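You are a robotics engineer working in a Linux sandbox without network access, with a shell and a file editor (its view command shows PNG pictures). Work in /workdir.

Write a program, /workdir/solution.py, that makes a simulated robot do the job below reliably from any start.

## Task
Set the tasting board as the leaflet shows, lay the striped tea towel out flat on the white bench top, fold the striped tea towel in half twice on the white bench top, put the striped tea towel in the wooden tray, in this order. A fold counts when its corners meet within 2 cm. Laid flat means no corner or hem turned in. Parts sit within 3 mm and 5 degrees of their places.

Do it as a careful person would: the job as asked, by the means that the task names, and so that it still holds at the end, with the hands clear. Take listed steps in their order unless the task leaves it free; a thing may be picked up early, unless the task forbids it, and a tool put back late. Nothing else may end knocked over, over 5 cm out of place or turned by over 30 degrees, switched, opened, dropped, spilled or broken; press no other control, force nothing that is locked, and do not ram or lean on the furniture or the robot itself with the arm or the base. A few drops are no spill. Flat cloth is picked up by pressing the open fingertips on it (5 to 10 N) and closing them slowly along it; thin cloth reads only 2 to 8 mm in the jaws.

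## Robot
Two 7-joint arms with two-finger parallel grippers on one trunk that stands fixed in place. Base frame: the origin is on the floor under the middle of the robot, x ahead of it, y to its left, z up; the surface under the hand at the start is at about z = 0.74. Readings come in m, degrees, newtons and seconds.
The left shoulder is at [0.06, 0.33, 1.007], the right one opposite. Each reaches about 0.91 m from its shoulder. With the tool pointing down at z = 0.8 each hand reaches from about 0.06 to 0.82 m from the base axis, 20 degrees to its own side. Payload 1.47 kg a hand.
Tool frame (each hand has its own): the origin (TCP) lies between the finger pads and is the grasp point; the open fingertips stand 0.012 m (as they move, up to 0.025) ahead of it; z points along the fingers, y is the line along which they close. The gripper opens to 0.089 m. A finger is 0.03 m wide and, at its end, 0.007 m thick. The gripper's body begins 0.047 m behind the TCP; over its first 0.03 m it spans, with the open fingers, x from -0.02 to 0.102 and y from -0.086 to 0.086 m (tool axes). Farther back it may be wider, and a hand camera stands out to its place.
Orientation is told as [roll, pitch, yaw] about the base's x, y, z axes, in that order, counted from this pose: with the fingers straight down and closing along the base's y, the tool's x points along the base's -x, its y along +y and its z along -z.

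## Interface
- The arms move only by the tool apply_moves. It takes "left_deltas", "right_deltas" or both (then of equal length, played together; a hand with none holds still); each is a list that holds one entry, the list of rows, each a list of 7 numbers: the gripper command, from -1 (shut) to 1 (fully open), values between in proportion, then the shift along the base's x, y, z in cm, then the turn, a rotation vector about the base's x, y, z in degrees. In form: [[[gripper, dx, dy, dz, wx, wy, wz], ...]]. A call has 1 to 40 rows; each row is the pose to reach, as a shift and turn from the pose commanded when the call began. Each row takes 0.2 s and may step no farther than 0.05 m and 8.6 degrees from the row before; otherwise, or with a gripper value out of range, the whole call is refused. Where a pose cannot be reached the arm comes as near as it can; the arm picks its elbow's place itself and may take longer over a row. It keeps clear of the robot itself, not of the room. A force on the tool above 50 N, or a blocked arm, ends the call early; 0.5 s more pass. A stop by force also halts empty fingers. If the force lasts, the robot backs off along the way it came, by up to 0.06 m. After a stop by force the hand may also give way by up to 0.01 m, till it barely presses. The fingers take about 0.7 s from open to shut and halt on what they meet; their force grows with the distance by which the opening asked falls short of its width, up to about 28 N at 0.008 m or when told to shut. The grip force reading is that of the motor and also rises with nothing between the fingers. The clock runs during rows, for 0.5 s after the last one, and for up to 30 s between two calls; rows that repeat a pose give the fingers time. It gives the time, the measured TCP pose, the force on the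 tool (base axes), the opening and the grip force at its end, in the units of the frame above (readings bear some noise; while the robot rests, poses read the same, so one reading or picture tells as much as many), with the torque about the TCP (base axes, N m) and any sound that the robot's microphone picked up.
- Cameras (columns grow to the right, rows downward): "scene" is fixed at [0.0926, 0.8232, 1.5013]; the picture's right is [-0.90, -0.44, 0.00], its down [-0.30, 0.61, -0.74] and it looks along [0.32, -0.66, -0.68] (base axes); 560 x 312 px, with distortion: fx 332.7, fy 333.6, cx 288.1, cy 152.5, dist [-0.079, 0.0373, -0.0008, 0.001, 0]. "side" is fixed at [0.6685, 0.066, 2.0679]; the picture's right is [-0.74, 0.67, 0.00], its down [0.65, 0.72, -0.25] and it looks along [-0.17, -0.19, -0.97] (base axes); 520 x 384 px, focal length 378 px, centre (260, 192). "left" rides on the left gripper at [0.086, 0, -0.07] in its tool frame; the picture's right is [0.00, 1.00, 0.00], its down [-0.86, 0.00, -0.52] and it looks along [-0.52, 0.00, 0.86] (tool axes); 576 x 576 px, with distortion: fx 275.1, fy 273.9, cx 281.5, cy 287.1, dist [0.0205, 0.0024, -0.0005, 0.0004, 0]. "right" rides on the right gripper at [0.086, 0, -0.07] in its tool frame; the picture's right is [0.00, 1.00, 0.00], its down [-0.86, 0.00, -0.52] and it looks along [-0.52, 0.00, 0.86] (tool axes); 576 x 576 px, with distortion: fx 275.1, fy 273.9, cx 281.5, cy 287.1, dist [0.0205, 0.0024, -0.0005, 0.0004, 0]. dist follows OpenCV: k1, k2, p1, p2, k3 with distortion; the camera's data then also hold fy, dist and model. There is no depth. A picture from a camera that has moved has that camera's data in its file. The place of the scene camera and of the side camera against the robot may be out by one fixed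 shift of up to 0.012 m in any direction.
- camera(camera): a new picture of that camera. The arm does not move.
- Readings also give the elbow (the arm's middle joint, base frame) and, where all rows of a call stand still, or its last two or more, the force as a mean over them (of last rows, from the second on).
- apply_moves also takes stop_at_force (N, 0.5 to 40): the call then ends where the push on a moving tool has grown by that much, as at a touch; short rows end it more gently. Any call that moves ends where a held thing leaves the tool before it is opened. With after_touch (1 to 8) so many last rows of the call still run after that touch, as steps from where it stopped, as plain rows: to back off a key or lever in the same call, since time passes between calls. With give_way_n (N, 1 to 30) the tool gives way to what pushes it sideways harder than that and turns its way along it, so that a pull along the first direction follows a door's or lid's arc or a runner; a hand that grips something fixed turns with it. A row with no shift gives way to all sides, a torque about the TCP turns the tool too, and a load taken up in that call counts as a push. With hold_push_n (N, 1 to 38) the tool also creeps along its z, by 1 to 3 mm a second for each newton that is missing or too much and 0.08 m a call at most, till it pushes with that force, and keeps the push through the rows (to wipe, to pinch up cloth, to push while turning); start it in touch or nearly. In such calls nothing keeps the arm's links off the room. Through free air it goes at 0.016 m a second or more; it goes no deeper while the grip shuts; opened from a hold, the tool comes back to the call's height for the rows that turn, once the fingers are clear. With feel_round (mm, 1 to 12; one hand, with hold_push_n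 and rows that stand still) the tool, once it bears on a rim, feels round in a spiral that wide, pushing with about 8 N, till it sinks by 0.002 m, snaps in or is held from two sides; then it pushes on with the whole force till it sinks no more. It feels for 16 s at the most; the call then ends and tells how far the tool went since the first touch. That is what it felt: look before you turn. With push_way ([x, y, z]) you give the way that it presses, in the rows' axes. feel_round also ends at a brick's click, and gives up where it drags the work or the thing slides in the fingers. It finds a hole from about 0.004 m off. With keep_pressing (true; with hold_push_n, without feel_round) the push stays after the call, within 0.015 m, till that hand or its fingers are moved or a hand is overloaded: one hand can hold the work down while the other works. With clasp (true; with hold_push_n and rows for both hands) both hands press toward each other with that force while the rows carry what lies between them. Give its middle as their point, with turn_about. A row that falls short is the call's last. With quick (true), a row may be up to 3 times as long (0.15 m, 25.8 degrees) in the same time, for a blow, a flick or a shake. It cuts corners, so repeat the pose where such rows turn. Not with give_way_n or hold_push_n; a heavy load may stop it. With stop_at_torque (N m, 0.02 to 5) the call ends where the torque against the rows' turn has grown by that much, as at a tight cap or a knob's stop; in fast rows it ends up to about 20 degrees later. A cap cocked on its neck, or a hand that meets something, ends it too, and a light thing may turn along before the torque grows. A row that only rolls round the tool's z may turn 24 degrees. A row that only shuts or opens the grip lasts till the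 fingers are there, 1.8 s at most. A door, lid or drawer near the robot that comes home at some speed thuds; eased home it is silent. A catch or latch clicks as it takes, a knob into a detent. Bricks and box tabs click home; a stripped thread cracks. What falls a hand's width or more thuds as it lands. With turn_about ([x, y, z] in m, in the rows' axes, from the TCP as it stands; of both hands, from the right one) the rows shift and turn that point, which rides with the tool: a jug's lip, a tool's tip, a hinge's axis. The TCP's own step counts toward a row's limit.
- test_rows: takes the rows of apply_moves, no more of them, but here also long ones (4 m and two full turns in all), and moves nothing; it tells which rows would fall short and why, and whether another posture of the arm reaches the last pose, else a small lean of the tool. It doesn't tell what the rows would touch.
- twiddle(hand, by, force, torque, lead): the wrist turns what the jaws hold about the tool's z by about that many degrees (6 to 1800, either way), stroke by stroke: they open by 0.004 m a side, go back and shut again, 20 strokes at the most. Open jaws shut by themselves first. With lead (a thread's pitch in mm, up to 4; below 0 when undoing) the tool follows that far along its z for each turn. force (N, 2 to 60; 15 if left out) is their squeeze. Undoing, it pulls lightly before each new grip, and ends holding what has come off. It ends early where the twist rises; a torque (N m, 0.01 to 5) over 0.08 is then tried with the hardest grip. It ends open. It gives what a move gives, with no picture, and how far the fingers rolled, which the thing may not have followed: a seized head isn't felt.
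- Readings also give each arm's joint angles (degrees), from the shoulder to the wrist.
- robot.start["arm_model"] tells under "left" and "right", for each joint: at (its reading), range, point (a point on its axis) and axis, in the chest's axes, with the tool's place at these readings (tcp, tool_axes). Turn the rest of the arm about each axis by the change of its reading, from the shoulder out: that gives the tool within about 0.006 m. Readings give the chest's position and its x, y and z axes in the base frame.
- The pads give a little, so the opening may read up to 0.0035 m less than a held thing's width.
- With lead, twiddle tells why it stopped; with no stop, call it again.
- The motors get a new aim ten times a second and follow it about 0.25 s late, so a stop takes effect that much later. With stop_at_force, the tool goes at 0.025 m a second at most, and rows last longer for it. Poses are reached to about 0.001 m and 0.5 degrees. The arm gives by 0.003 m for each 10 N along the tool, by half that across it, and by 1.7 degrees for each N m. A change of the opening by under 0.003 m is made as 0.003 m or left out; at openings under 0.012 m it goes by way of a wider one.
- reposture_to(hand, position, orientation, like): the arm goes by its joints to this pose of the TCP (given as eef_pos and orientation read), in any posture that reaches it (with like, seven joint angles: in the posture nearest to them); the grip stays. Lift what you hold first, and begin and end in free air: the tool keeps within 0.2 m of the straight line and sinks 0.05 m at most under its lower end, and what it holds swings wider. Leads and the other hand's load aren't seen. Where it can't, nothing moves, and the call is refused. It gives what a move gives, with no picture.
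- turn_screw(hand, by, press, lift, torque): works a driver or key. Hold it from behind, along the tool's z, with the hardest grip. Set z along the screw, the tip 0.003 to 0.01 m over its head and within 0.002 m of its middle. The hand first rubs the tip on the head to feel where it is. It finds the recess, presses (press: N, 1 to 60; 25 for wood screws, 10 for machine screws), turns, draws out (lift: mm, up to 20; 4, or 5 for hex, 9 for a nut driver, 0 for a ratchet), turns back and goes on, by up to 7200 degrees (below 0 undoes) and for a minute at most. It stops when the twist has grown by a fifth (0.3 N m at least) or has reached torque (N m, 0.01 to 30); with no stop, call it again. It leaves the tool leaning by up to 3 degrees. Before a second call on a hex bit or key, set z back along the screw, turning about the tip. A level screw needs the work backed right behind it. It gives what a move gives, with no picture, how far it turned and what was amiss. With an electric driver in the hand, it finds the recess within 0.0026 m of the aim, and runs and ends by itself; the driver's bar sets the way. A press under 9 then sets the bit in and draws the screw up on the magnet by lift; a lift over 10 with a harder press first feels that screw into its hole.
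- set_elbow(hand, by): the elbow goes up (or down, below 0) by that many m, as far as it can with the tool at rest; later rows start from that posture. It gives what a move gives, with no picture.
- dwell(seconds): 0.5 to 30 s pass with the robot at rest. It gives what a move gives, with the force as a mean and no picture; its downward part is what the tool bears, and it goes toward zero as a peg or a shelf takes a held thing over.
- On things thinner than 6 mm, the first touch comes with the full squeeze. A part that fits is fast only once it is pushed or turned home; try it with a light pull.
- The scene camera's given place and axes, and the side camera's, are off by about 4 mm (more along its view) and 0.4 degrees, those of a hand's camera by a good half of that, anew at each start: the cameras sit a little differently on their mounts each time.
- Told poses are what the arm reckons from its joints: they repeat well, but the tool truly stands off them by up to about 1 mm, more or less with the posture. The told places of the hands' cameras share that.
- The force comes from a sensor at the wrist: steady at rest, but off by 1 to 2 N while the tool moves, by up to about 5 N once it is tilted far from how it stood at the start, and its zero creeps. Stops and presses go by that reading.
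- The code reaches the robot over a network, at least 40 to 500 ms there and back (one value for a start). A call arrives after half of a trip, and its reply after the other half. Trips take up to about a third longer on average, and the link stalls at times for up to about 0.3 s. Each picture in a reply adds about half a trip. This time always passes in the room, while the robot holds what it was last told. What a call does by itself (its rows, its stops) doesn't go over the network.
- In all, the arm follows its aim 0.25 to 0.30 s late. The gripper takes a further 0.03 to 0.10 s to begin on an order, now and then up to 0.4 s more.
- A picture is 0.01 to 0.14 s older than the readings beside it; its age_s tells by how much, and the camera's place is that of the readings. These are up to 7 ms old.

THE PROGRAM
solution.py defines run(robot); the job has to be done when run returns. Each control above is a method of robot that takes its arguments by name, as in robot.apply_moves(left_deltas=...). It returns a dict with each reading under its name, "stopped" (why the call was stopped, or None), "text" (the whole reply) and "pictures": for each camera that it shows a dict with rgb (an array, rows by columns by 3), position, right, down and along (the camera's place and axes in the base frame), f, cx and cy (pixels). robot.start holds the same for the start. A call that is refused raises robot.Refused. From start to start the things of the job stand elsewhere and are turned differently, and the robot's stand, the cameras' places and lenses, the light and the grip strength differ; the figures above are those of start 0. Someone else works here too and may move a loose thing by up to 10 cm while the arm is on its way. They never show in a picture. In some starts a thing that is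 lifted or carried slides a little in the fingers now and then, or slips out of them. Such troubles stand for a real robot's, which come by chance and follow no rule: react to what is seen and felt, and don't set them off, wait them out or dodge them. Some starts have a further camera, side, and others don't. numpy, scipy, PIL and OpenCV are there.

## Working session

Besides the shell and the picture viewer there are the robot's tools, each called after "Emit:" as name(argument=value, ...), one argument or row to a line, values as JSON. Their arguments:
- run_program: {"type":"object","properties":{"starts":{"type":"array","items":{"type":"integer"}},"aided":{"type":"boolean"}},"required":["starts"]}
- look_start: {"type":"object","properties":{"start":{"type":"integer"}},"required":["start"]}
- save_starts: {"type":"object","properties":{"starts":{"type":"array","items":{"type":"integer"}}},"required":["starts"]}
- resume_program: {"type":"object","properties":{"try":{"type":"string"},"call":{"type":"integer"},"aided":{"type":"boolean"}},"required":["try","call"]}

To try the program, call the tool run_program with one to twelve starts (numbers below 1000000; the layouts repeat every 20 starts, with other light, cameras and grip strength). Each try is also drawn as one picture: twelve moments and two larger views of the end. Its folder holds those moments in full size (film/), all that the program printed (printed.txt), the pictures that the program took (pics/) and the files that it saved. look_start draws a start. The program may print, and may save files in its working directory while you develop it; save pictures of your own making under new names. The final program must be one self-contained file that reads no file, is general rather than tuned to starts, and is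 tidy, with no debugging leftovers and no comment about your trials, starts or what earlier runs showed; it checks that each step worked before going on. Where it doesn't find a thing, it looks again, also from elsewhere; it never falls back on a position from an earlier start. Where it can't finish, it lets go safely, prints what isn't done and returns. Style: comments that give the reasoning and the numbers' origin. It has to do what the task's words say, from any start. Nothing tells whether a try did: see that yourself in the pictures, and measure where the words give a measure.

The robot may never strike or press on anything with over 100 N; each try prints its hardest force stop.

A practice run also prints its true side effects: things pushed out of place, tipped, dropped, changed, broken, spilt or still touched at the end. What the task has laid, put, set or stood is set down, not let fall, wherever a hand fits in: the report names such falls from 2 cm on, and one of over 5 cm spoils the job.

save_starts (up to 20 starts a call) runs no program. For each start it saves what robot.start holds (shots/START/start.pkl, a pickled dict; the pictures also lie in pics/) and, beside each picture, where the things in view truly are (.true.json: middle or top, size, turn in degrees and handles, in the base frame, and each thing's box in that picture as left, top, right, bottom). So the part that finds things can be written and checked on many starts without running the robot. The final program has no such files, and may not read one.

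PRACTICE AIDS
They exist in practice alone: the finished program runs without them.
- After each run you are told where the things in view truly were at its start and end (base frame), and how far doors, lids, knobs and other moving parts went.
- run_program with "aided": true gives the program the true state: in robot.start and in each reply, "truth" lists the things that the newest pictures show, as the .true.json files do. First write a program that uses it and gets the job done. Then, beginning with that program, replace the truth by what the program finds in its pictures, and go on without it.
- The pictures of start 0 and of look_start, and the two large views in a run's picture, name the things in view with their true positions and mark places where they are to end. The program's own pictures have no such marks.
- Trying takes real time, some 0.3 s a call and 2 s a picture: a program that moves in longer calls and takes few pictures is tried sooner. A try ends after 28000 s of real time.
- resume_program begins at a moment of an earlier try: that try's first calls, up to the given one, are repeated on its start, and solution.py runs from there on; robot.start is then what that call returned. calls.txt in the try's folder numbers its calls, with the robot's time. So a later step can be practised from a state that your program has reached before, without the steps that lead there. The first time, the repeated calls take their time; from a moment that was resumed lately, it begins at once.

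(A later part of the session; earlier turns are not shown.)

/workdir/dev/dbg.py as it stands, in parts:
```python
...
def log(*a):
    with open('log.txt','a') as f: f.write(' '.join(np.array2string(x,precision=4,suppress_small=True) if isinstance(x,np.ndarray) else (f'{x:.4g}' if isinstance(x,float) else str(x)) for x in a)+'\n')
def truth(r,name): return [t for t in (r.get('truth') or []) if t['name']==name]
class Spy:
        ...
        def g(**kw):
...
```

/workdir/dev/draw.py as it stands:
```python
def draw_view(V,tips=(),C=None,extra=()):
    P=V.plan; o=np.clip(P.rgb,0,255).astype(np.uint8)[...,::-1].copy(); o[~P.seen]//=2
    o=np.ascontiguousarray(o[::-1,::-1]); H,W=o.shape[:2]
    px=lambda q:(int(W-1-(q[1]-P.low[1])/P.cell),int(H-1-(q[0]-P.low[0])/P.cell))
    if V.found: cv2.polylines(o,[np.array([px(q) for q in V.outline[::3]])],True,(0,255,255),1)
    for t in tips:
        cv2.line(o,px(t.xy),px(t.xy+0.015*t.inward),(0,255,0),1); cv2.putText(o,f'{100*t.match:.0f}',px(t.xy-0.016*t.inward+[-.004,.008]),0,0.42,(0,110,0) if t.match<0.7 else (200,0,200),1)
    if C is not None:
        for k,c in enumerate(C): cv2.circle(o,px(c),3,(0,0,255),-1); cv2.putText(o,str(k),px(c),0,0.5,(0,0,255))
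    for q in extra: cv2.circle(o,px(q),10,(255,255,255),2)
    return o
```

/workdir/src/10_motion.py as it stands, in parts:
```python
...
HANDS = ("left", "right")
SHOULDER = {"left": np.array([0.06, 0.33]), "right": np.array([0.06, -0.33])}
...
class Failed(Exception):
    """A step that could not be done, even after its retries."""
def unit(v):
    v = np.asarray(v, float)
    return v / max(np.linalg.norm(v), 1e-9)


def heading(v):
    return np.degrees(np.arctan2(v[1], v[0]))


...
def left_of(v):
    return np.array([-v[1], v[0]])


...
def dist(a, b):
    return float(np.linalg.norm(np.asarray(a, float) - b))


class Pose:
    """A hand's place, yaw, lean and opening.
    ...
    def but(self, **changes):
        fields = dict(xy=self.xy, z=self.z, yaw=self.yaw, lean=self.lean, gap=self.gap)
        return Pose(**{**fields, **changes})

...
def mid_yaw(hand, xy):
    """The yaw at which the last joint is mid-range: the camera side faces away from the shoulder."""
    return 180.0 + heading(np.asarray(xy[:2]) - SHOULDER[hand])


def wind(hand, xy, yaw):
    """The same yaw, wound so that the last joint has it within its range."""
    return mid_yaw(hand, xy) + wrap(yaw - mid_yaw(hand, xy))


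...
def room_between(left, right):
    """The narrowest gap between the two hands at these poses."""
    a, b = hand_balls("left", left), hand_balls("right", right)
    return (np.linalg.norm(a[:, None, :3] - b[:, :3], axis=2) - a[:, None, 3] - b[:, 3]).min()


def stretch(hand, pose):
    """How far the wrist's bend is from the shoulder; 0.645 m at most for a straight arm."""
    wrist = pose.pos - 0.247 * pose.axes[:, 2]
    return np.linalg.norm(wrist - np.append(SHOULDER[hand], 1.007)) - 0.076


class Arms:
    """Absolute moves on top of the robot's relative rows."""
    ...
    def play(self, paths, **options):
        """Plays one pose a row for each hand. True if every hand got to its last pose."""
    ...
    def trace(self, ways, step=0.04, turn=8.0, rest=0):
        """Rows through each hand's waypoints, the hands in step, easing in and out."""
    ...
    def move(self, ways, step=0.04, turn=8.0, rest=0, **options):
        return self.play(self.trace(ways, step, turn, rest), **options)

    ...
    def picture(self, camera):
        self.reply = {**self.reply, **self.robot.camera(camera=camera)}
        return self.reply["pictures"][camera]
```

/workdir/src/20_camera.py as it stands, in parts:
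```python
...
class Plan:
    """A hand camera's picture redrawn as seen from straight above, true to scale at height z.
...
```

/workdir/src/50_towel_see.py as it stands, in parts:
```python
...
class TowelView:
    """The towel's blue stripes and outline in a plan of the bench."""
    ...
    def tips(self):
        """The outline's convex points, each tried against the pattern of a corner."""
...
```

```bash
cd /workdir && awk '/=== it 3/{f=1} f' runs/007_start17/log.txt | sed -E 's/J\[[^]]*\]//g; s/stops so far.*//' | cut -c1-260; awk '/=== it 2/{f=1} /=== it 3/{f=0} f' runs/007_start9/log.txt | sed -E 's/J\[[^]]*\]//g; s/stops so far.*//' | cut -c1-260 | tail -n 24
```

```text
=== it 3 {'lay': 'swing', 'rel': 'press'} 0.015 0.04
  #54 143.1s/351 apply  r n8 [0.3335, -0.2714, 0.8993] [0.3, -0.1, 83.8] F[0.0, 0.3, 0.1] g0.0403/0.0  
        T [[0.322, -0.234, 0.743], [0.352, 0.056, 0.741], [0.675, 0.027, 0.768], [0.687, -0.232, 0.775]] 0.9 0.775
  #55 145.9s/352 apply  l n7 [0.3754, 0.0836, 0.8998] [-0.1, 0.0, -96.6] F[-0.1, 0.2, 0.2] g0.0403/0.1  
        T [[0.322, -0.234, 0.743], [0.352, 0.056, 0.741], [0.675, 0.027, 0.768], [0.687, -0.232, 0.775]] 0.9 0.775
  #56 147.3s/354 apply  l n4 [0.3699, 0.0343, 0.8095] [-0.2, 0.1, -96.5] F[0.0, 0.5, -0.2] g0.0403/0.1  r n4 [0.3398, -0.2222, 0.8096] [0.3, 0.2, 83.2] F[0.1, -0.5, 0.0] g0.0403/0.0  
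        T [[0.322, -0.234, 0.743], [0.352, 0.056, 0.741], [0.675, 0.027, 0.768], [0.687, -0.232, 0.775]] 0.9 0.775
  #57 148.4s/356 apply  l n2 [0.3698, 0.0338, 0.7721] [-0.1, 0.0, -96.6] F[0.0, 0.1, 0.5] g0.0403/0.1  r n2 [0.34, -0.2219, 0.7715] [0.2, 0.1, 83.3] F[0.3, 0.4, -0.2] g0.0403/0.2  
        T [[0.322, -0.234, 0.743], [0.352, 0.056, 0.741], [0.674, 0.027, 0.768], [0.687, -0.232, 0.775]] 0.9 0.775
  #58 150.5s/361 apply  l n5 [0.3724, 0.0336, 0.7665] [0.5, 0.0, -96.5] F[0.91, 0.91, 6.96] g0.0409/1.5  r n5 [0.3433, -0.221, 0.7644] [-0.3, 0.1, 83.5] F[1.23, -1.28, 9.38] g0.0399/1.0  
        T [[0.327, -0.234, 0.741], [0.352, 0.055, 0.741], [0.675, 0.026, 0.769], [0.685, -0.233, 0.775]] 0.9 0.775
  #59 157.5s/384 apply  l n4 [0.3734, 0.0333, 0.7682] [0.6, 0.3, -96.4] F[1.44, 0.06, 8.97] g0.0033/5.0  r n4 [0.3429, -0.2208, 0.7659] [-0.2, -0.1, 83.3] F[0.54, 0.03, 9.68] g0.0026/12.4  
        T [[0.341, -0.23, 0.741], [0.357, 0.046, 0.741], [0.676, 0.025, 0.759], [0.669, -0.241, 0.775]] 0.85 0.775
  #60 161.9s/397 apply  l n15 [0.3737, 0.0293, 1.1458] [-0.4, -0.1, -90.2] F[0.11, -1.0, 0.16] g0.0026/3.2  r n15 [0.3759, -0.2283, 1.1497] [0.3, -0.1, 90.3] F[-0.27, 1.35, -0.18] g0.0026/12.4  
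        T [[0.375, -0.238, 1.125], [0.361, 0.045, 1.105], [0.406, 0.04, 0.76], [0.375, -0.236, 0.762]] 0.06 1.137
gaps 0.0026 0.0026
  #61 163.1s/400 apply {'stop_at_force': 3.0} l n3 [0.3733, 0.0319, 1.1454] [-0.4, -0.1, -90.2] F[0.0, 0.0, -0.1] g0.0026/3.4  r n3 [0.3763, -0.2312, 1.1498] [0.3, -0.1, 90.3] F[0.1, 0.3, -0.7] g0.0026/11.6  stopped in row 1 (right hand): the force on the tool
        T [[0.375, -0.241, 1.125], [0.366, 0.047, 1.106], [0.392, 0.042, 0.757], [0.381, -0.241, 0.762]] 0.06 1.138
span 0.2611
  #62 167.0s/412 apply  l n16 [0.6716, 0.0298, 0.7724] [-0.1, 0.2, -90.2] F[-0.6, 0.8, 3.1] g0.0026/4.4  r n16 [0.6707, -0.2311, 0.7697] [0.0, 0.3, 89.9] F[-0.2, 0.5, 0.2] g0.0026/12.5  
        T [[0.67, -0.24, 0.746], [0.659, 0.042, 0.742], [0.399, 0.046, 0.746], [0.438, -0.233, 0.741]] 0.73 0.778
before release [[ 0.67  -0.24   0.746]
 [ 0.659  0.042  0.742]
 [ 0.399  0.046  0.746]
 [ 0.438 -0.233  0.741]]
  #63 168.6s/416 apply  l n4 [0.6723, 0.0301, 0.7662] [0.0, 0.3, -90.0] F[0.3, 0.1, 4.4] g0.0399/0.4  r n4 [0.6716, -0.2301, 0.7653] [-0.3, 0.1, 90.0] F[0.2, 0.5, 3.6] g0.0403/0.5  
        T [[0.653, -0.238, 0.742], [0.645, 0.04, 0.741], [0.402, 0.049, 0.745], [0.439, -0.233, 0.741]] 0.74 0.769
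  #64 170.0s/419 apply  l n4 [0.6713, 0.0299, 0.8604] [0.0, 0.3, -90.0] F[0.4, 0.0, 0.1] g0.0396/0.1  r n4 [0.6711, -0.2301, 0.8602] [-0.3, 0.1, 90.0] F[0.0, 0.3, -0.3] g0.0403/0.0  
        T [[0.694, -0.238, 0.75], [0.687, 0.048, 0.752], [0.402, 0.049, 0.745], [0.439, -0.233, 0.741]] 0.79 0.769
  #65 173.0s/421 apply  l n12 [0.3597, 0.3299, 0.9996] [-0.2, 0.1, -90.0] F[0.2, 0.2, 0.0] g0.0884/0.1  r n12 [0.5259, -0.1499, 1.0997] [-0.2, 0.2, 90.0] F[0.0, 0.1, -0.2] g0.0888/0.1  
        T [[0.694, -0.238, 0.75], [0.687, 0.048, 0.752], [0.402, 0.049, 0.745], [0.439, -0.233, 0.741]] 0.79 0.769
  #66 camera right
        T [[0.742, -0.005, 0.743], [0.727, -0.295, 0.743], [0.409, -0.283, 0.744], [0.466, -0.039, 0.741]] 0.84 0.757
  #44 107.1s/237 apply  l n4 [0.4592, -0.0217, 0.7667] [0.2, 0.2, -98.3] F[-0.42, 0.45, 6.66] g0.0028/8.5  r n4 [0.4236, -0.2713, 0.7659] [-0.3, 0.1, 81.6] F[-1.49, 0.2, 9.79] g0.0024/24.3  
        T [[0.733, -0.004, 0.743], [0.722, -0.294, 0.743], [0.422, -0.284, 0.744], [0.463, -0.037, 0.74]] 0.84 0.757
  #45 110.9s/250 apply  l n15 [0.4264, -0.0221, 1.1491] [-0.2, -0.1, -89.7] F[0.04, 0.23, 0.17] g0.0024/7.4  r n15 [0.4254, -0.2771, 1.1501] [-0.2, 0.2, 90.0] F[0.08, 0.17, -0.07] g0.0024/24.7  
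        T [[0.46, 0.035, 0.8], [0.439, -0.249, 0.764], [0.425, -0.29, 1.128], [0.417, -0.023, 1.095]] 0.08 1.141
gaps 0.0024 0.0024
  #46 112.2s/254 apply {'stop_at_force': 3.0} l n3 [0.4257, -0.0145, 1.1496] [-0.2, -0.2, -89.7] F[0.2, -2.2, -0.3] g0.0024/7.1  r n3 [0.4253, -0.285, 1.1499] [-0.2, 0.0, 90.1] F[0.2, 2.3, -0.3] g0.0024/24.6  stopped in row 2 (right hand): the force on the too
        T [[0.442, 0.026, 0.791], [0.426, -0.258, 0.768], [0.425, -0.298, 1.127], [0.424, -0.013, 1.095]] 0.07 1.141
span 0.2685
  #47 114.3s/259 apply  l n7 [0.3218, -0.0157, 1.11] [0.0, 0.3, -90.1] F[-0.02, -1.67, -0.08] g0.0024/7.5  r n7 [0.3217, -0.2842, 1.1098] [0.3, 0.0, 90.0] F[0.0, 1.85, -0.29] g0.0024/24.3  
        T [[0.38, 0.017, 0.759], [0.345, -0.256, 0.727], [0.321, -0.297, 1.087], [0.32, -0.013, 1.055]] 0.11 1.101
  #48 119.2s/277 apply  l n21 [0.6957, -0.0164, 0.7698] [6.8, -3.5, -90.4] F[-0.4, -1.3, 0.8] g0.0024/7.1  r n21 [0.6963, -0.2844, 0.7693] [0.1, -0.1, 89.8] F[0.3, 1.2, 0.0] g0.0024/24.5  
        T [[0.363, 0.038, 0.741], [0.339, -0.256, 0.739], [0.696, -0.297, 0.747], [0.671, -0.013, 0.742]] 0.91 0.76
before release [[ 0.363  0.038  0.741]
 [ 0.339 -0.256  0.739]
 [ 0.696 -0.297  0.747]
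 [ 0.671 -0.013  0.742]]
  #49 121.3s/282 apply  l n5 [0.7454, -0.0164, 0.7723] [15.9, -8.0, -91.4] F[-1.5, 0.4, 6.6] g0.0304/0.2  r n5 [0.7442, -0.284, 0.7682] [0.2, 0.0, 89.9] F[0.1, 0.3, -0.1] g0.0296/0.0  
        T [[0.407, 0.067, 0.741], [0.356, -0.225, 0.741], [0.74, -0.298, 0.748], [0.711, -0.012, 0.749]] 0.95 0.762
  #50 122.9s/285 apply  l n4 [0.7445, -0.0146, 0.8605] [15.9, -8.0, -91.3] F[0.4, 0.2, 0.0] g0.0304/0.1  r n4 [0.7444, -0.2846, 0.8601] [0.0, -0.1, 89.9] F[0.2, 0.2, -0.1] g0.0296/0.0  
        T [[0.407, 0.067, 0.741], [0.356, -0.225, 0.741], [0.739, -0.298, 0.751], [0.718, -0.041, 0.742]] 0.97 0.766
  #51 126.5s/289 apply  l n14 [0.3604, 0.3298, 0.9997] [0.2, 0.2, -90.2] F[0.6, -0.4, 0.1] g0.0888/0.1  r n14 [0.576, -0.2, 1.0999] [0.0, -0.1, 89.8] F[0.2, 0.3, -0.1] g0.0888/0.1  
        T [[0.407, 0.067, 0.741], [0.356, -0.225, 0.741], [0.739, -0.298, 0.751], [0.718, -0.041, 0.742]] 0.97 0.766
  #52 camera right
```

```bash
cd /workdir && cat > dev/lay.py <<'E'
import json,glob,numpy as np,pickle
for s in range(20):
    T={}
    for f in glob.glob(f'shots/{s}/pics/*.true.json')+glob.glob(f'shots/{s}/*.true.json'):
        d=json.load(open(f)); d=d if isinstance(d,list) else d.get('things',d)
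        for t in d: T.setdefault(t['name'],t)
    b=T['white bench top']['top']; bd=T['tasting board']; m=np.array(bd['middle']); a=np.radians(bd['turn'] if 'turn' in bd else [v for k,v in bd.items() if 'turn' in k][0])
    R=np.array([[np.cos(a),-np.sin(a)],[np.sin(a),np.cos(a)]]); C=m[:2]+np.array([[.075,.074],[.075,-.074],[-.075,-.074],[-.075,.074]])@R.T
    k=C[:,1].argmin(); e=b[0]-0.34
    lf=T.get('leaflet')
    print(s,'e %.3f by %.2f'%(e,b[1]),'board-e %.3f board-by %.3f'%(m[0]-e,m[1]-b[1]),'nearest corner x-e %.3f y-by %.3f'%(C[k,0]-e,C[k,1]-b[1]), 'leaf', np.round(np.array(lf['middle'][:2])-[e,b[1]],3) if lf else None)
E
python3 dev/lay.py; sed -n 1,60p dev/kin.py
```

```text
import pickle,numpy as np
from scipy.spatial.transform import Rotation as Rot
from scipy.optimize import least_squares
M=pickle.load(open('/workdir/shots/0/start.pkl','rb'))['arm_model']
DOWN=np.diag([-1.,1,-1])
def rodr(a,t):
    K=np.array([[0,-a[2],a[1]],[a[2],0,-a[0]],[-a[1],a[0],0]]); return np.eye(3)+np.sin(t)*K+(1-np.cos(t))*K@K
def fk(h,q):
    m=M[h]; R=np.eye(3); t=np.array([0,0,1.007]); P=[];A=[]
    for a,p,q0,qi in zip(m['axis'],m['point'],m['at'],q):
        a=np.array(a)/np.linalg.norm(a); p=np.array(p)
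        P.append(R@p+t); A.append(R@a)
        Ri=rodr(a,np.radians(qi-q0)); t=t+R@(p-Ri@p); R=R@Ri
    return R@np.array(m['tcp'])+t, R@np.array(m['tool_axes']).T, np.array(P), np.array(A)
def ik(h,p,rot,q0,it=60):
    Rt=rot.as_matrix()@DOWN; lo,hi=np.array(M[h]['range']).T; q=np.array(q0,float)
    for _ in range(it):
        x,R,P,A=fk(h,q); e=np.r_[p-x,0.3*Rot.from_matrix(Rt@R.T).as_rotvec()]
        if np.linalg.norm(e)<3e-4: return q,0
        J=np.r_[np.cross(A,x-P).T,0.3*A.T]
        for _ in range(2):
            dq=np.degrees(J.T@np.linalg.solve(J@J.T+1e-4*np.eye(6),e))
            bad=((q<=lo+1)&(dq<0))|((q>=hi-1)&(dq>0)); J[:,bad]=0
            if not bad.any(): break
        dq*=min(1,15/np.abs(dq).max()); q=np.clip(q+dq,lo+1,hi-1)
    return q,np.linalg.norm(e)
def rpy(r=0,p=0,y=0): return Rot.from_euler('xyz',[r,p,y],degrees=True)
if __name__=='__main__':
    print(fk('right',[93.7, -20.3, -67.9, 116.7, -10.0, 87.3, -148.4])[0], fk('left',[-4.0, -13.8, 13.5, 177.0, 6.2, -13.1, -176.5])[0])
    for z,pitch in ((0.765,0),(0.765,20),(0.765,-20),(0.9,0),(1.05,0),(1.05,-30),(1.15,0),(1.15,-30)):
        print('z',z,'pitch',pitch,end=': ')
        ok=[]
        for r in np.arange(0.1,0.95,0.02):
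            q,e=ik('left',np.array([0.06+r,0.33,z]),rpy(0,pitch,0)*rpy(0,0,120),[0,0,0,110,0,70,-60])
            if e==0: ok.append(r)
        print(round(min(ok),2),round(max(ok),2))
    for y in (0,90,180,270): print(y,ik('left',np.array([0.5,0.33,0.8]),rpy(0,0,y),[0,0,0,110,0,70,-170+y])[0].round(),ik('right',np.array([0.5,-0.33,0.8]),rpy(0,0,-y),[0,0,0,110,0,70,-170+y])[0].round())Traceback (most recent call last):
  File "/workdir/dev/lay.py", line 7, in <module>
    b=T['white bench top']['top']; bd=T['tasting board']; m=np.array(bd['middle']); a=np.radians(bd['turn'] if 'turn' in bd else [v for k,v in bd.items() if 'turn' in k][0])
                                                                     ~~^^^^^^^^^^
KeyError: 'middle'
```

```bash
cd /workdir && python3 - <<'E'
import json,glob
f=sorted(glob.glob('shots/0/pics/*.true.json'))[0]
d=json.load(open(f))
for t in (d if isinstance(d,list) else d['things']): print(json.dumps(t)[:330])
E
```

```text
{"name": "tasting board", "centre": [0.501, 0.073, 0.749], "size": [0.15, 0.148, 0.018], "yaw": 26.0, "tilt": 0, "foot_top_z": [0.74, 0.758], "box": [212, 210, 335, 322]}
{"name": "brewing cup", "centre": [0.514, 0.37, 0.768], "size": [0.057, 0.057, 0.056], "yaw": 99.0, "tilt": 0, "foot_top_z": [0.74, 0.796], "box": [443, 263, 502, 310]}
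{"name": "china lid", "centre": [0.496, 0.254, 0.754], "size": [0.058, 0.058, 0.029], "yaw": 95.0, "tilt": 0, "foot_top_z": [0.74, 0.769], "box": [371, 252, 410, 285]}
{"name": "tasting bowl", "centre": [0.343, 0.229, 0.759], "size": [0.056, 0.055, 0.038], "yaw": -60.0, "tilt": 0, "foot_top_z": [0.74, 0.778], "box": [378, 139, 430, 191]}
{"name": "tasting bowl", "centre": [0.247, 0.19, 0.759], "size": [0.056, 0.055, 0.038], "yaw": -71.0, "tilt": 0, "foot_top_z": [0.74, 0.778], "box": [359, 21, 420, 96]}
{"name": "tasting bowl", "centre": [0.342, 0.011, 0.759], "size": [0.056, 0.055, 0.038], "yaw": 95.0, "tilt": 0, "foot_top_z": [0.74, 0.778], "box": [197, 138, 245, 190]}
{"name": "striped tea towel", "centre": [0.503, -0.167, 0.758], "corners": [[0.617, -0.179, 0.767], [0.583, -0.075, 0.763], [0.385, -0.156, 0.753], [0.397, -0.228, 0.749]], "top_z": 0.793, "own_corners": [[0.417, -0.168, 0.741], [0.482, -0.193, 0.741], [0.578, -0.112, 0.741], [0.514, -0.115, 0.744]], "lies_open": 0.22, "box": [5
{"name": "white bench top", "top": [0.546, -0.16, 0.74], "size": [1.18, 0.68], "yaw": -90.0}
{"name": "towel tray", "top": [0.386, -0.52, 0.745], "size": [0.213, 0.268], "yaw": -90.0}
{"name": "wooden tray", "centre": [0.386, -0.52, 0.752], "size": [0.225, 0.28, 0.025], "yaw": -90.0, "tilt": 0, "foot_top_z": [0.74, 0.765]}
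{"name": "leaflet", "centre": [0.743, 0.142, 0.873], "size": [0.42, 0.193, 0.265], "yaw": -90.0, "tilt": 0, "foot_top_z": [0.74, 1.005], "box": [176, 339, 446, 511]}
```

```bash
cd /workdir && sed -i "s/bd\['middle'\]/bd['centre']/; s/np.radians(bd\['turn'\].*/np.radians(bd['yaw'])/; s/lf\['middle'\]/lf['centre']/; s/if lf else None)/if lf else None, lf and lf['size'], lf and lf['yaw'])/" dev/lay.py && python3 dev/lay.py
```

```text
0 e 0.206 by -0.16 board-e 0.295 board-by 0.233 nearest corner x-e 0.260 y-by 0.134 leaf [0.537 0.302] [0.42, 0.193, 0.265] -90.0
1 e 0.206 by -0.16 board-e 0.299 board-by 0.292 nearest corner x-e 0.298 y-by 0.187 leaf [0.536 0.289] [0.42, 0.193, 0.265] -88.0
2 e 0.256 by -0.06 board-e 0.268 board-by 0.278 nearest corner x-e 0.226 y-by 0.181 leaf [0.525 0.326] [0.42, 0.193, 0.265] -91.0
3 e 0.256 by -0.16 board-e 0.327 board-by 0.272 nearest corner x-e 0.401 y-by 0.197 leaf [0.543 0.316] [0.42, 0.193, 0.265] -95.0
4 e 0.206 by -0.21 board-e 0.306 board-by 0.203 nearest corner x-e 0.380 y-by 0.128 leaf [0.523 0.221] [0.42, 0.193, 0.265] -91.0
5 e 0.356 by -0.06 board-e 0.295 board-by 0.316 nearest corner x-e 0.325 y-by 0.215 leaf None None None
6 e 0.356 by -0.11 board-e 0.278 board-by 0.264 nearest corner x-e 0.286 y-by 0.159 leaf None None None
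7 e 0.206 by -0.16 board-e 0.326 board-by 0.271 nearest corner x-e 0.286 y-by 0.174 leaf [0.554 0.296] [0.42, 0.193, 0.265] -89.0
8 e 0.306 by -0.11 board-e 0.218 board-by 0.228 nearest corner x-e 0.168 y-by 0.136 leaf [0.534 0.368] [0.42, 0.193, 0.265] -93.0
9 e 0.356 by -0.11 board-e 0.313 board-by 0.234 nearest corner x-e 0.239 y-by 0.159 leaf None None None
10 e 0.206 by -0.11 board-e 0.301 board-by 0.240 nearest corner x-e 0.293 y-by 0.135 leaf [0.575 0.321] [0.42, 0.193, 0.265] -90.0
11 e 0.206 by -0.16 board-e 0.270 board-by 0.235 nearest corner x-e 0.312 y-by 0.138 leaf [0.565 0.272] [0.42, 0.193, 0.265] -92.0
12 e 0.206 by -0.16 board-e 0.270 board-by 0.382 nearest corner x-e 0.201 y-by 0.302 leaf [0.567 0.309] [0.42, 0.193, 0.265] -90.0
13 e 0.356 by -0.01 board-e 0.275 board-by 0.209 nearest corner x-e 0.343 y-by 0.129 leaf None None None
14 e 0.306 by -0.11 board-e 0.268 board-by 0.230 nearest corner x-e 0.238 y-by 0.129 leaf None None None
15 e 0.306 by -0.06 board-e 0.304 board-by 0.247 nearest corner x-e 0.338 y-by 0.147 leaf [0.563 0.291] [0.42, 0.193, 0.265] -92.0
16 e 0.356 by -0.11 board-e 0.308 board-by 0.300 nearest corner x-e 0.377 y-by 0.220 leaf None None None
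17 e 0.306 by -0.06 board-e 0.285 board-by 0.223 nearest corner x-e 0.273 y-by 0.118 leaf [0.552 0.319] [0.42, 0.193, 0.265] -89.0
18 e 0.206 by -0.06 board-e 0.297 board-by 0.287 nearest corner x-e 0.294 y-by 0.182 leaf [0.548 0.231] [0.42, 0.193, 0.265] -92.0
19 e 0.306 by -0.16 board-e 0.309 board-by 0.238 nearest corner x-e 0.373 y-by 0.155 leaf None None None
```

```bash
cd /workdir && cat > dev/x4.py <<'E'
LOGT=True
BENCH=0.74
def fit_reach(h,p,way=None):
    way=unit(p.xy-SHOULDER[h]) if way is None else np.array(way,float)
    for k in range(0,71,2):
        q=p.but(lean=p.lean+k*way)
        if stretch(h,q)<0.618: return q
    return q
class X:
    def __init__(s,robot):
        s.A=Arms(Spy(robot)); s.k=0
        s.bx,s.by=truth(robot.start,'white bench top')[0]['top'][:2]
        s.edge=s.bx-0.34; s.cy=s.by-0.045
        s.rng=np.random.default_rng(int(robot.start['pictures']['left']['rgb'].sum())%9973)
    def tw(s): return truth({'truth':s.A.robot.truth},'striped tea towel')[0]
    def corners(s): return np.array(s.tw()['own_corners'])
    def sides(s):
        C=s.corners()[:,:2]; return np.array([dist(C[i],C[(i+1)%4]) for i in range(4)]+[dist(C[0],C[2]),dist(C[1],C[3])])
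    def go(s,ways,**kw):
        A=s.A
        P=A.trace(ways,step=0.04)
        n=len(next(iter(P.values()))); m=min(room_between(*[P[h][i] if h in P else A.pose[h] for h in HANDS]) for i in range(n))
        if m<0.005: log('!!! ROOM',m)
        if m<-0.015: raise Failed('room')
        return A.move(ways,**kw)
    def look(s,z=0.743):
        A=s.A; bx,by=s.bx,s.by
        s.go({h:fit_reach(h,A.pose[h].but(z=max(A.pose[h].z,0.87))) for h in HANDS})
        s.go({'left':Pose([0.36,0.33],1.0,270)}) if s.k==0 else None
        s.go({'right':Pose([s.edge+0.21,by-0.09],1.1,90),'left':Pose([0.36,0.33],1.0,270)},rest=1,step=0.048)
        p=A.picture('right'); V=TowelView(Plan(p,(s.edge-0.02,by-0.28),(s.edge+0.50,by+0.22),z)); V.T=V.tips() if V.found else []
        s.V=V; s.k+=1; s.C=s.corners(); s.save(); log('LOOK',s.k,'call',A.robot.n,'sides',s.sides(),'z',s.C[:,2],s.tw()['lies_open'],s.tw()['top_z'])
        return V
    def save(s,extra=(),txt=''):
        o=draw_view(s.V,s.V.T,s.C,extra); cv2.putText(o,txt,(3,510),0,0.55,(0,0,0)); cv2.imwrite(f'o{s.k}.png',o)
    def pinch(s,G,push=7):
        A=s.A
        s.go({h:p.but(z=0.777+0.0002*np.linalg.norm(p.lean)) for h,p in G.items()},step=0.02)
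        P={h:A.pose[h] for h in G}
        A.play({h:[p]*4+[p.but(gap=p.gap*t,xy=p.xy+[0.0002*(k%2),0]) for k,t in enumerate((0.8,0.6,0.4,0,0,0),1)] for h,p in P.items()},hold_push_n=push)
        s.go({h:fit_reach(h,A.pose[h].but(z=A.pose[h].z+0.04)) for h in G},step=0.02,rest=2)
        ok={h:A.gap(h)>0.001 for h in G}; log('PINCH',{h:A.gap(h) for h in G})
        return all(ok.values())
    def abort(s,hs):
        A=s.A
        s.go({h:A.pose[h].but(z=0.775) for h in hs},step=0.02); A.play({h:[A.pose[h].but(gap=0.05)] for h in hs})
    def drag1(s,e):
        A=s.A; by=s.by
        p=Pose(e,0.86,90 if s.k>1 else 20,gap=0.07)
        p=p.but(yaw=max(p.yaw,mid_yaw('right',e)-160))
        s.go({'right':[p,p.but(z=0.80)]}); s.go({'right':p.but(z=0.77)},stop_at_force=10); A.play({'right':[A.pose['right'].but(gap=0)]*2})
        p=p.but(gap=0,yaw=90)
        s.go({'right':[p.but(z=0.9),fit_reach('right',p.but(xy=[s.edge+0.04,s.cy],z=1.2))]},rest=2)
        s.go({'right':[p.but(xy=[s.edge+0.05,s.cy],z=1.13),fit_reach('right',p.but(xy=[s.edge+0.38,s.cy],z=0.83)),fit_reach('right',p.but(xy=[s.edge+0.40,s.cy],z=0.79))]},step=0.035)
        A.play({'right':[A.pose['right'].but(gap=0.06)]})
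    def plan(s,V,depth,side,gap):
        best=None
        for a in V.T:
            for b in V.T:
                d=dist(a.xy,b.xy); u=unit(a.xy-b.xy)
                if not 0.10<d<0.32 or u[1]<0.3: continue
                if max(t.xy[1] for t in (a,b))>s.by+0.15 or min(t.xy[1] for t in (a,b))<s.by-0.21: continue
                sc=sum(np.clip((t.match-0.4)/0.4,0,1)-4*(t.xy[0]-V.centre[0]) for t in (a,b))+3*min(d,0.3)
                if best and sc<best[0]: continue
                def spot(t,o):
                    n=left_of(u)*np.sign(left_of(u)@t.inward)
                    if t.inward@o>0.35 and t.inward@n>0.35: return t.xy+side*o+depth*n
                    return t.xy+0.02*t.inward
                pa,pb=spot(a,-u),spot(b,u)
                for ln in (0,8,16,24):
                    G={'left':Pose(pa,0.765,wind('left',pa,heading(u)+180),-u*ln,gap),'right':Pose(pb,0.765,wind('right',pb,heading(u)),u*ln,gap)}
                    if max(abs(G[h].yaw-mid_yaw(h,G[h].xy)) for h in HANDS)>172: break
                    if max(stretch(h,G[h]) for h in HANDS)>0.62: break
                    if room_between(G['left'],G['right'])>0.02: best=(sc,G,ln,min(a.match,b.match)); break
        return best
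    def reach2(s,G):
        u=unit(G['left'].xy-G['right'].xy)
        s.go({'right':fit_reach('right',G['right'].but(xy=G['right'].xy-0.05*u,z=0.9))},step=0.048)
        s.go({'left':fit_reach('left',G['left'].but(xy=G['left'].xy+0.05*u,z=0.9))},step=0.048)
        s.go({h:G[h].but(z=0.81) for h in HANDS})
    def two(s,G,ln,var):
        A=s.A; d=dist(G['left'].xy,G['right'].xy); e=s.edge
        s.reach2(G)
        if not s.pinch(G): s.abort(HANDS); return False
        def P(x,z,d,gap=0,lean=0):
            l=np.clip(ln*(0.2-d)/max(0.2-d0,0.01),0,ln)
            return {'left':fit_reach('left',Pose([x,s.cy+d/2],z,270,(lean,-l),gap=gap),None if x<e+0.2 or z<0.9 else (1,0)),'right':fit_reach('right',Pose([x,s.cy-d/2],z,90,(lean,l),gap=gap),None if x<e+0.2 or z<0.9 else (1,0))}
        d0=d; Z=1.19
        H=P(e+0.09,Z,d)
        s.go(H,step=0.035,rest=2)
        log('gaps',A.gap('left'),A.gap('right'))
        if min(A.gap(h) for h in HANDS)>0.001: s.go(P(e+0.09,Z,0.30),stop_at_force=2.5)
        d=dist(A.pose['left'].xy,A.pose['right'].xy)-0.003; log('span',d,'hang',s.corners()[:,2]); s.span=d
        if d>0.25 and var['twd']:
            var['did']='toward'
            s.go(P(e+0.43,1.17,d),step=0.025,rest=5); log('hang',s.corners())
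            W=[P(e+0.37,1.12,d),P(e+0.07,0.80,d),P(e+0.03,0.769,d)]
            s.go({h:[w[h] for w in W] for h in HANDS},step=0.03)
            log('before release',s.corners()); p=dict(A.pose)
            A.play({h:[p[h].but(gap=0.045)] for h in HANDS})
            return True
        if var['edge'] and e>0.24:
            var['did']='edge'; W=[P(e-0.03,1.18,d),P(e-0.03,1.10,d),P(e+0.12,1.02,d),P(e+0.35,0.80,d),P(e+0.385,0.772,d)]
        else:
            var['did']='bench'; W=[P(e-0.02,1.175,d),P(e+0.08,1.12,d),P(e+0.35,0.80,d),P(e+0.385,0.772,d)]
        s.go(W[0],rest=4,step=0.025); log('hang',s.corners()); W=W[1:]
        s.go({h:[w[h] for w in W] for h in HANDS},step=0.03)
        log('before release',s.corners())
        r=var['rel']; p=dict(A.pose); var['did']+=' '+r
        if r=='brush':
            A.play({h:[p[h].but(gap=0.03)]+[fit_reach(h,p[h].but(z=0.771,gap=0.03,xy=p[h].xy+[k*0.01,0])) for k in (1,2,3,4)] for h in HANDS})
        else:
            A.play({h:[p[h].but(gap=0.05)] for h in HANDS})
        return True
def run(robot):
    x=X(robot); A=x.A; rng=x.rng
    V=x.look(0.755); pts=V.plan.xy[V.mask]
    x.drag1(pts[pts[:,0]<np.percentile(pts[:,0],0.5)+0.05].mean(0))
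    for it in range(7):
        V=x.look()
        depth,gap=[(0.015,0.04),(0.02,0.05)][rng.integers(2)]
        var=dict(edge=rng.random()<0.6,rel=['brush','open'][rng.integers(2)],twd=rng.random()<0.6,did='missed')
        b=x.plan(V,depth,0.016,gap); log('=== it',it,var,depth,gap)
        if b is None:
            t=min(V.T,key=lambda t:t.xy[0]); x.save([t.xy],'one'); x.drag1(t.xy+0.015*t.inward); continue
        x.span=0
        x.two(b[1],b[2],var)
        x.save([g.xy for g in b[1].values()],f"{var['did']} d{depth} span {x.span:.3f}")
    x.look()
E
cat > mk.sh <<'E'
#!/bin/bash
cd /workdir; cat src/10_motion.py src/20_camera.py src/50_towel_see.py dev/dbg.py dev/draw.py "$@" > solution.py; python3 -m py_compile solution.py
E
chmod +x mk.sh; ./mk.sh dev/x4.py
```

```text
(no output)
```

Emit:
run_program(
  starts=[1,3,5,9,12,16],
  aided=true,
)

```text
start 1: the program ran to its end; ended at 353 s after 111 calls; force stops 0; side effects: none; picture: runs/008_start1/film.png
truly, at the start (base frame, m): tasting board middle [0.505, 0.132, 0.749], turned -46.0 degrees; brewing cup middle [0.336, 0.132, 0.768], turned 135.0 degrees; china lid middle [0.234, 0.358, 0.754], turned -179.0 degrees; tasting bowl middle [0.438, 0.343, 0.759], turned 151.0 degrees; tasting bowl middle [0.344, 0.368, 0.759], turned 130.0 degrees; tasting bowl middle [0.338, 0.269, 0.759], turned -158.0 degrees; striped tea towel middle [0.433, -0.199, 0.756], its own corners [[0.332, -0.192, 0.741], [0.423, -0.214, 0.741], [0.531, -0.133, 0.741], [0.419, -0.15, 0.752]], 24% lying open; white bench top top [0.546, -0.16, 0.74], turned -90.0 degrees; towel tray top [0.386, -0.52, 0.745], turned -90.0 degrees; leaflet middle [0.742, 0.129, 0.873], turned -88.0 degrees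; wooden tray middle [0.386, -0.52, 0.752], turned -90.0 degrees
truly, at the end (base frame, m): tasting board middle [0.505, 0.132, 0.749], turned -46.0 degrees; brewing cup middle [0.336, 0.132, 0.768], turned 135.0 degrees; china lid middle [0.234, 0.358, 0.754], turned -179.0 degrees; tasting bowl middle [0.438, 0.343, 0.759], turned 151.0 degrees; tasting bowl middle [0.344, 0.368, 0.759], turned 130.0 degrees; tasting bowl middle [0.338, 0.269, 0.759], turned -158.0 degrees; striped tea towel middle [0.478, -0.183, 0.748], its own corners [[0.298, -0.084, 0.757], [0.331, -0.308, 0.741], [0.595, -0.293, 0.743], [0.568, -0.182, 0.758]], 59% lying open; white bench top top [0.546, -0.16, 0.74], turned -90.0 degrees; towel tray top [0.386, -0.52, 0.745], turned -90.0 degrees; wooden tray middle [0.386, -0.52, 0.752], turned -90.0 degrees

start 3: the program ran to its end; ended at 275 s after 103 calls; force stops 0; side effects: none; picture: runs/008_start3/film.png
truly, at the start (base frame, m): tasting board middle [0.583, 0.112, 0.749], turned 179.0 degrees; brewing cup middle [0.564, 0.255, 0.768], turned 172.0 degrees; china lid middle [0.415, 0.252, 0.754], turned 2.0 degrees; tasting bowl middle [0.383, -0.015, 0.759], turned -121.0 degrees; tasting bowl middle [0.432, 0.157, 0.759], turned 177.0 degrees; tasting bowl middle [0.25, 0.005, 0.759], turned -81.0 degrees; striped tea towel middle [0.526, -0.081, 0.757], its own corners [[0.446, -0.067, 0.741], [0.502, -0.118, 0.741], [0.645, -0.032, 0.741], [0.522, -0.014, 0.744]], 23% lying open; white bench top top [0.596, -0.16, 0.74], turned -90.0 degrees; towel tray top [0.436, -0.52, 0.745], turned -90.0 degrees; leaflet middle [0.799, 0.156, 0.873], turned -95.0 degrees; wooden tray middle [0.436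, -0.52, 0.752], turned -90.0 degrees
truly, at the end (base frame, m): tasting board middle [0.583, 0.112, 0.749], turned 179.0 degrees; brewing cup middle [0.564, 0.255, 0.768], turned 172.0 degrees; china lid middle [0.415, 0.252, 0.754], turned 2.0 degrees; tasting bowl middle [0.383, -0.015, 0.759], turned -121.0 degrees; tasting bowl middle [0.432, 0.157, 0.759], turned 177.0 degrees; tasting bowl middle [0.25, 0.005, 0.759], turned -81.0 degrees; striped tea towel middle [0.49, -0.226, 0.744], its own corners [[0.654, -0.088, 0.76], [0.647, -0.338, 0.767], [0.292, -0.364, 0.741], [0.318, -0.072, 0.741]], 82% lying open; white bench top top [0.596, -0.16, 0.74], turned -90.0 degrees; towel tray top [0.436, -0.52, 0.745], turned -90.0 degrees; wooden tray middle [0.436, -0.52, 0.752], turned -90.0 degrees

start 5: the program ran to its end; ended at 307 s after 111 calls; force stops 0; side effects: none; picture: runs/008_start5/film.png
truly, at the start (base frame, m): tasting board middle [0.651, 0.256, 0.749], turned 151.0 degrees; brewing cup middle [0.492, 0.22, 0.768], turned 170.0 degrees; china lid middle [0.42, 0.317, 0.754], turned 108.0 degrees; tasting bowl middle [0.391, 0.201, 0.759], turned 76.0 degrees; tasting bowl middle [0.686, 0.418, 0.759], turned -22.0 degrees; tasting bowl middle [0.509, 0.432, 0.759], turned 153.0 degrees; striped tea towel middle [0.548, -0.063, 0.76], its own corners [[0.46, -0.046, 0.741], [0.513, -0.093, 0.741], [0.665, 0.002, 0.741], [0.54, -0.085, 0.795]], 20% lying open; white bench top top [0.696, -0.06, 0.74], turned -90.0 degrees; towel tray top [0.536, -0.42, 0.745], turned -90.0 degrees; wooden tray middle [0.536, -0.42, 0.752], turned -90.0 degrees
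truly, at the end (base frame, m): tasting board middle [0.651, 0.256, 0.749], turned 151.0 degrees; brewing cup middle [0.492, 0.22, 0.768], turned 170.0 degrees; china lid middle [0.42, 0.317, 0.754], turned 108.0 degrees; tasting bowl middle [0.391, 0.201, 0.759], turned 76.0 degrees; tasting bowl middle [0.686, 0.418, 0.759], turned -22.0 degrees; tasting bowl middle [0.509, 0.432, 0.759], turned 153.0 degrees; striped tea towel middle [0.616, -0.119, 0.742], its own corners [[0.805, 0.036, 0.753], [0.801, -0.245, 0.741], [0.422, -0.272, 0.741], [0.416, 0.022, 0.741]], 99% lying open; white bench top top [0.696, -0.06, 0.74], turned -90.0 degrees; towel tray top [0.536, -0.42, 0.745], turned -90.0 degrees; wooden tray middle [0.536, -0.42, 0.752], turned -90.0 degrees

start 9: the program ran to its end; ended at 293 s after 106 calls; force stops 0; side effects: none; picture: runs/008_start9/film.png
truly, at the start (base frame, m): tasting board middle [0.669, 0.124, 0.749], turned -179.0 degrees; brewing cup middle [0.614, 0.273, 0.768], turned 154.0 degrees; china lid middle [0.581, 0.426, 0.754], turned 150.0 degrees; tasting bowl middle [0.5, 0.229, 0.759], turned -66.0 degrees; tasting bowl middle [0.512, 0.322, 0.759], turned 120.0 degrees; tasting bowl middle [0.473, 0.136, 0.759], turned -37.0 degrees; striped tea towel middle [0.608, -0.115, 0.758], its own corners [[0.53, -0.09, 0.741], [0.586, -0.147, 0.741], [0.713, -0.08, 0.741], [0.606, -0.015, 0.741]], 22% lying open; white bench top top [0.696, -0.11, 0.74], turned -90.0 degrees; towel tray top [0.536, -0.47, 0.745], turned -90.0 degrees; wooden tray middle [0.536, -0.47, 0.752], turned -90.0 degrees
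truly, at the end (base frame, m): tasting board middle [0.669, 0.124, 0.749], turned -179.0 degrees; brewing cup middle [0.614, 0.273, 0.768], turned 154.0 degrees; china lid middle [0.581, 0.426, 0.754], turned 150.0 degrees; tasting bowl middle [0.5, 0.229, 0.759], turned -66.0 degrees; tasting bowl middle [0.512, 0.322, 0.759], turned 120.0 degrees; tasting bowl middle [0.473, 0.136, 0.759], turned -37.0 degrees; striped tea towel middle [0.552, -0.147, 0.742], its own corners [[0.361, -0.294, 0.762], [0.365, -0.02, 0.741], [0.745, 0.007, 0.747], [0.752, -0.285, 0.743]], 98% lying open; white bench top top [0.696, -0.11, 0.74], turned -90.0 degrees; towel tray top [0.536, -0.47, 0.745], turned -90.0 degrees; wooden tray middle [0.536, -0.47, 0.752], turned -90.0 degrees

start 12: the program crashed; ended at 104 s after 36 calls; force stops 1, the hardest at 57 N; side effects: tasting towel is still touched; picture: runs/008_start12/film.png
truly, at the start (base frame, m): tasting board middle [0.476, 0.222, 0.749], turned -86.0 degrees; brewing cup middle [0.213, 0.172, 0.768], turned -118.0 degrees; china lid middle [0.323, 0.121, 0.754], turned -147.0 degrees; tasting bowl middle [0.564, 0.366, 0.759], turned 5.0 degrees; tasting bowl middle [0.27, 0.348, 0.759], turned -98.0 degrees; tasting bowl middle [0.369, 0.02, 0.759], turned 91.0 degrees; striped tea towel middle [0.404, -0.147, 0.759], its own corners [[0.322, -0.152, 0.741], [0.375, -0.197, 0.741], [0.507, -0.068, 0.741], [0.461, -0.133, 0.801]], 22% lying open; white bench top top [0.546, -0.16, 0.74], turned -90.0 degrees; towel tray top [0.386, -0.52, 0.745], turned -90.0 degrees; leaflet middle [0.773, 0.149, 0.873], turned -90.0 degrees; wooden tray middle [0.386, -0.52, 0.752], turned -90.0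 degrees
truly, at the end (base frame, m): tasting board middle [0.476, 0.222, 0.749], turned -86.0 degrees; brewing cup middle [0.213, 0.172, 0.768], turned -118.0 degrees; china lid middle [0.323, 0.121, 0.754], turned -147.0 degrees; tasting bowl middle [0.564, 0.366, 0.759], turned 5.0 degrees; tasting bowl middle [0.27, 0.348, 0.759], turned -98.0 degrees; tasting bowl middle [0.369, 0.02, 0.759], turned 91.0 degrees; striped tea towel middle [0.332, -0.259, 0.896], its own corners [[0.268, -0.19, 1.036], [0.307, -0.307, 0.927], [0.422, -0.325, 0.741], [0.336, -0.146, 0.75]], 19% lying open; white bench top top [0.546, -0.16, 0.74], turned -90.0 degrees; towel tray top [0.386, -0.52, 0.745], turned -90.0 degrees; wooden tray middle [0.386, -0.52, 0.752], turned -90.0 degrees
Traceback (most recent call last):
  File "solution.py", line 533, in run
    x.two(b[1],b[2],var)
    ~~~~~^^^^^^^^^^^^^^^
  File "solution.py", line 512, in two
    s.go(W[0],rest=4,step=0.025); log('hang',s.corners()); W=W[1:]
    ~~~~^^^^^^^^^^^^^^^^^^^^^^^^
  File "solution.py", line 430, in go
    if m<-0.015: raise Failed('room')
                 ^^^^^^^^^^^^^^^^^^^^
<run_path>.Failed: room

start 16: the program crashed; ended at 271 s after 98 calls; force stops 1, the hardest at 50 N; side effects: tasting towel is still touched; picture: runs/008_start16/film.png
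truly, at the start (base frame, m): tasting board middle [0.664, 0.19, 0.749], turned -94.0 degrees; brewing cup middle [0.501, 0.327, 0.768], turned 172.0 degrees; china lid middle [0.704, 0.349, 0.754], turned 131.0 degrees; tasting bowl middle [0.535, 0.245, 0.759], turned -81.0 degrees; tasting bowl middle [0.493, 0.027, 0.759], turned -93.0 degrees; tasting bowl middle [0.415, 0.299, 0.759], turned 15.0 degrees; striped tea towel middle [0.647, -0.098, 0.757], its own corners [[0.556, -0.059, 0.741], [0.605, -0.127, 0.741], [0.768, -0.07, 0.741], [0.711, 0.008, 0.741]], 24% lying open; white bench top top [0.696, -0.11, 0.74], turned -90.0 degrees; towel tray top [0.536, -0.47, 0.745], turned -90.0 degrees; wooden tray middle [0.536, -0.47, 0.752], turned -90.0 degrees
truly, at the end (base frame, m): tasting board middle [0.664, 0.19, 0.749], turned -94.0 degrees; brewing cup middle [0.501, 0.327, 0.768], turned 172.0 degrees; china lid middle [0.704, 0.349, 0.754], turned 131.0 degrees; tasting bowl middle [0.535, 0.245, 0.759], turned -81.0 degrees; tasting bowl middle [0.401, 0.029, 0.763], turned -129.0 degrees; tasting bowl middle [0.415, 0.299, 0.759], turned 15.0 degrees; striped tea towel middle [0.549, -0.256, 0.761], its own corners [[0.689, -0.257, 0.741], [0.705, -0.316, 0.752], [0.402, -0.313, 0.763], [0.481, -0.289, 0.779]], 32% lying open; white bench top top [0.696, -0.11, 0.74], turned -90.0 degrees; towel tray top [0.536, -0.47, 0.745], turned -90.0 degrees; wooden tray middle [0.536, -0.47, 0.752], turned -90.0 degrees
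Traceback (most recent call last):
  File "solution.py", line 533, in run
    x.two(b[1],b[2],var)
    ~~~~~^^^^^^^^^^^^^^^
  File "solution.py", line 496, in two
    s.go(H,step=0.035,rest=2)
    ~~~~^^^^^^^^^^^^^^^^^^^^^
  File "solution.py", line 430, in go
    if m<-0.015: raise Failed('room')
                 ^^^^^^^^^^^^^^^^^^^^
<run_path>.Failed: room
```

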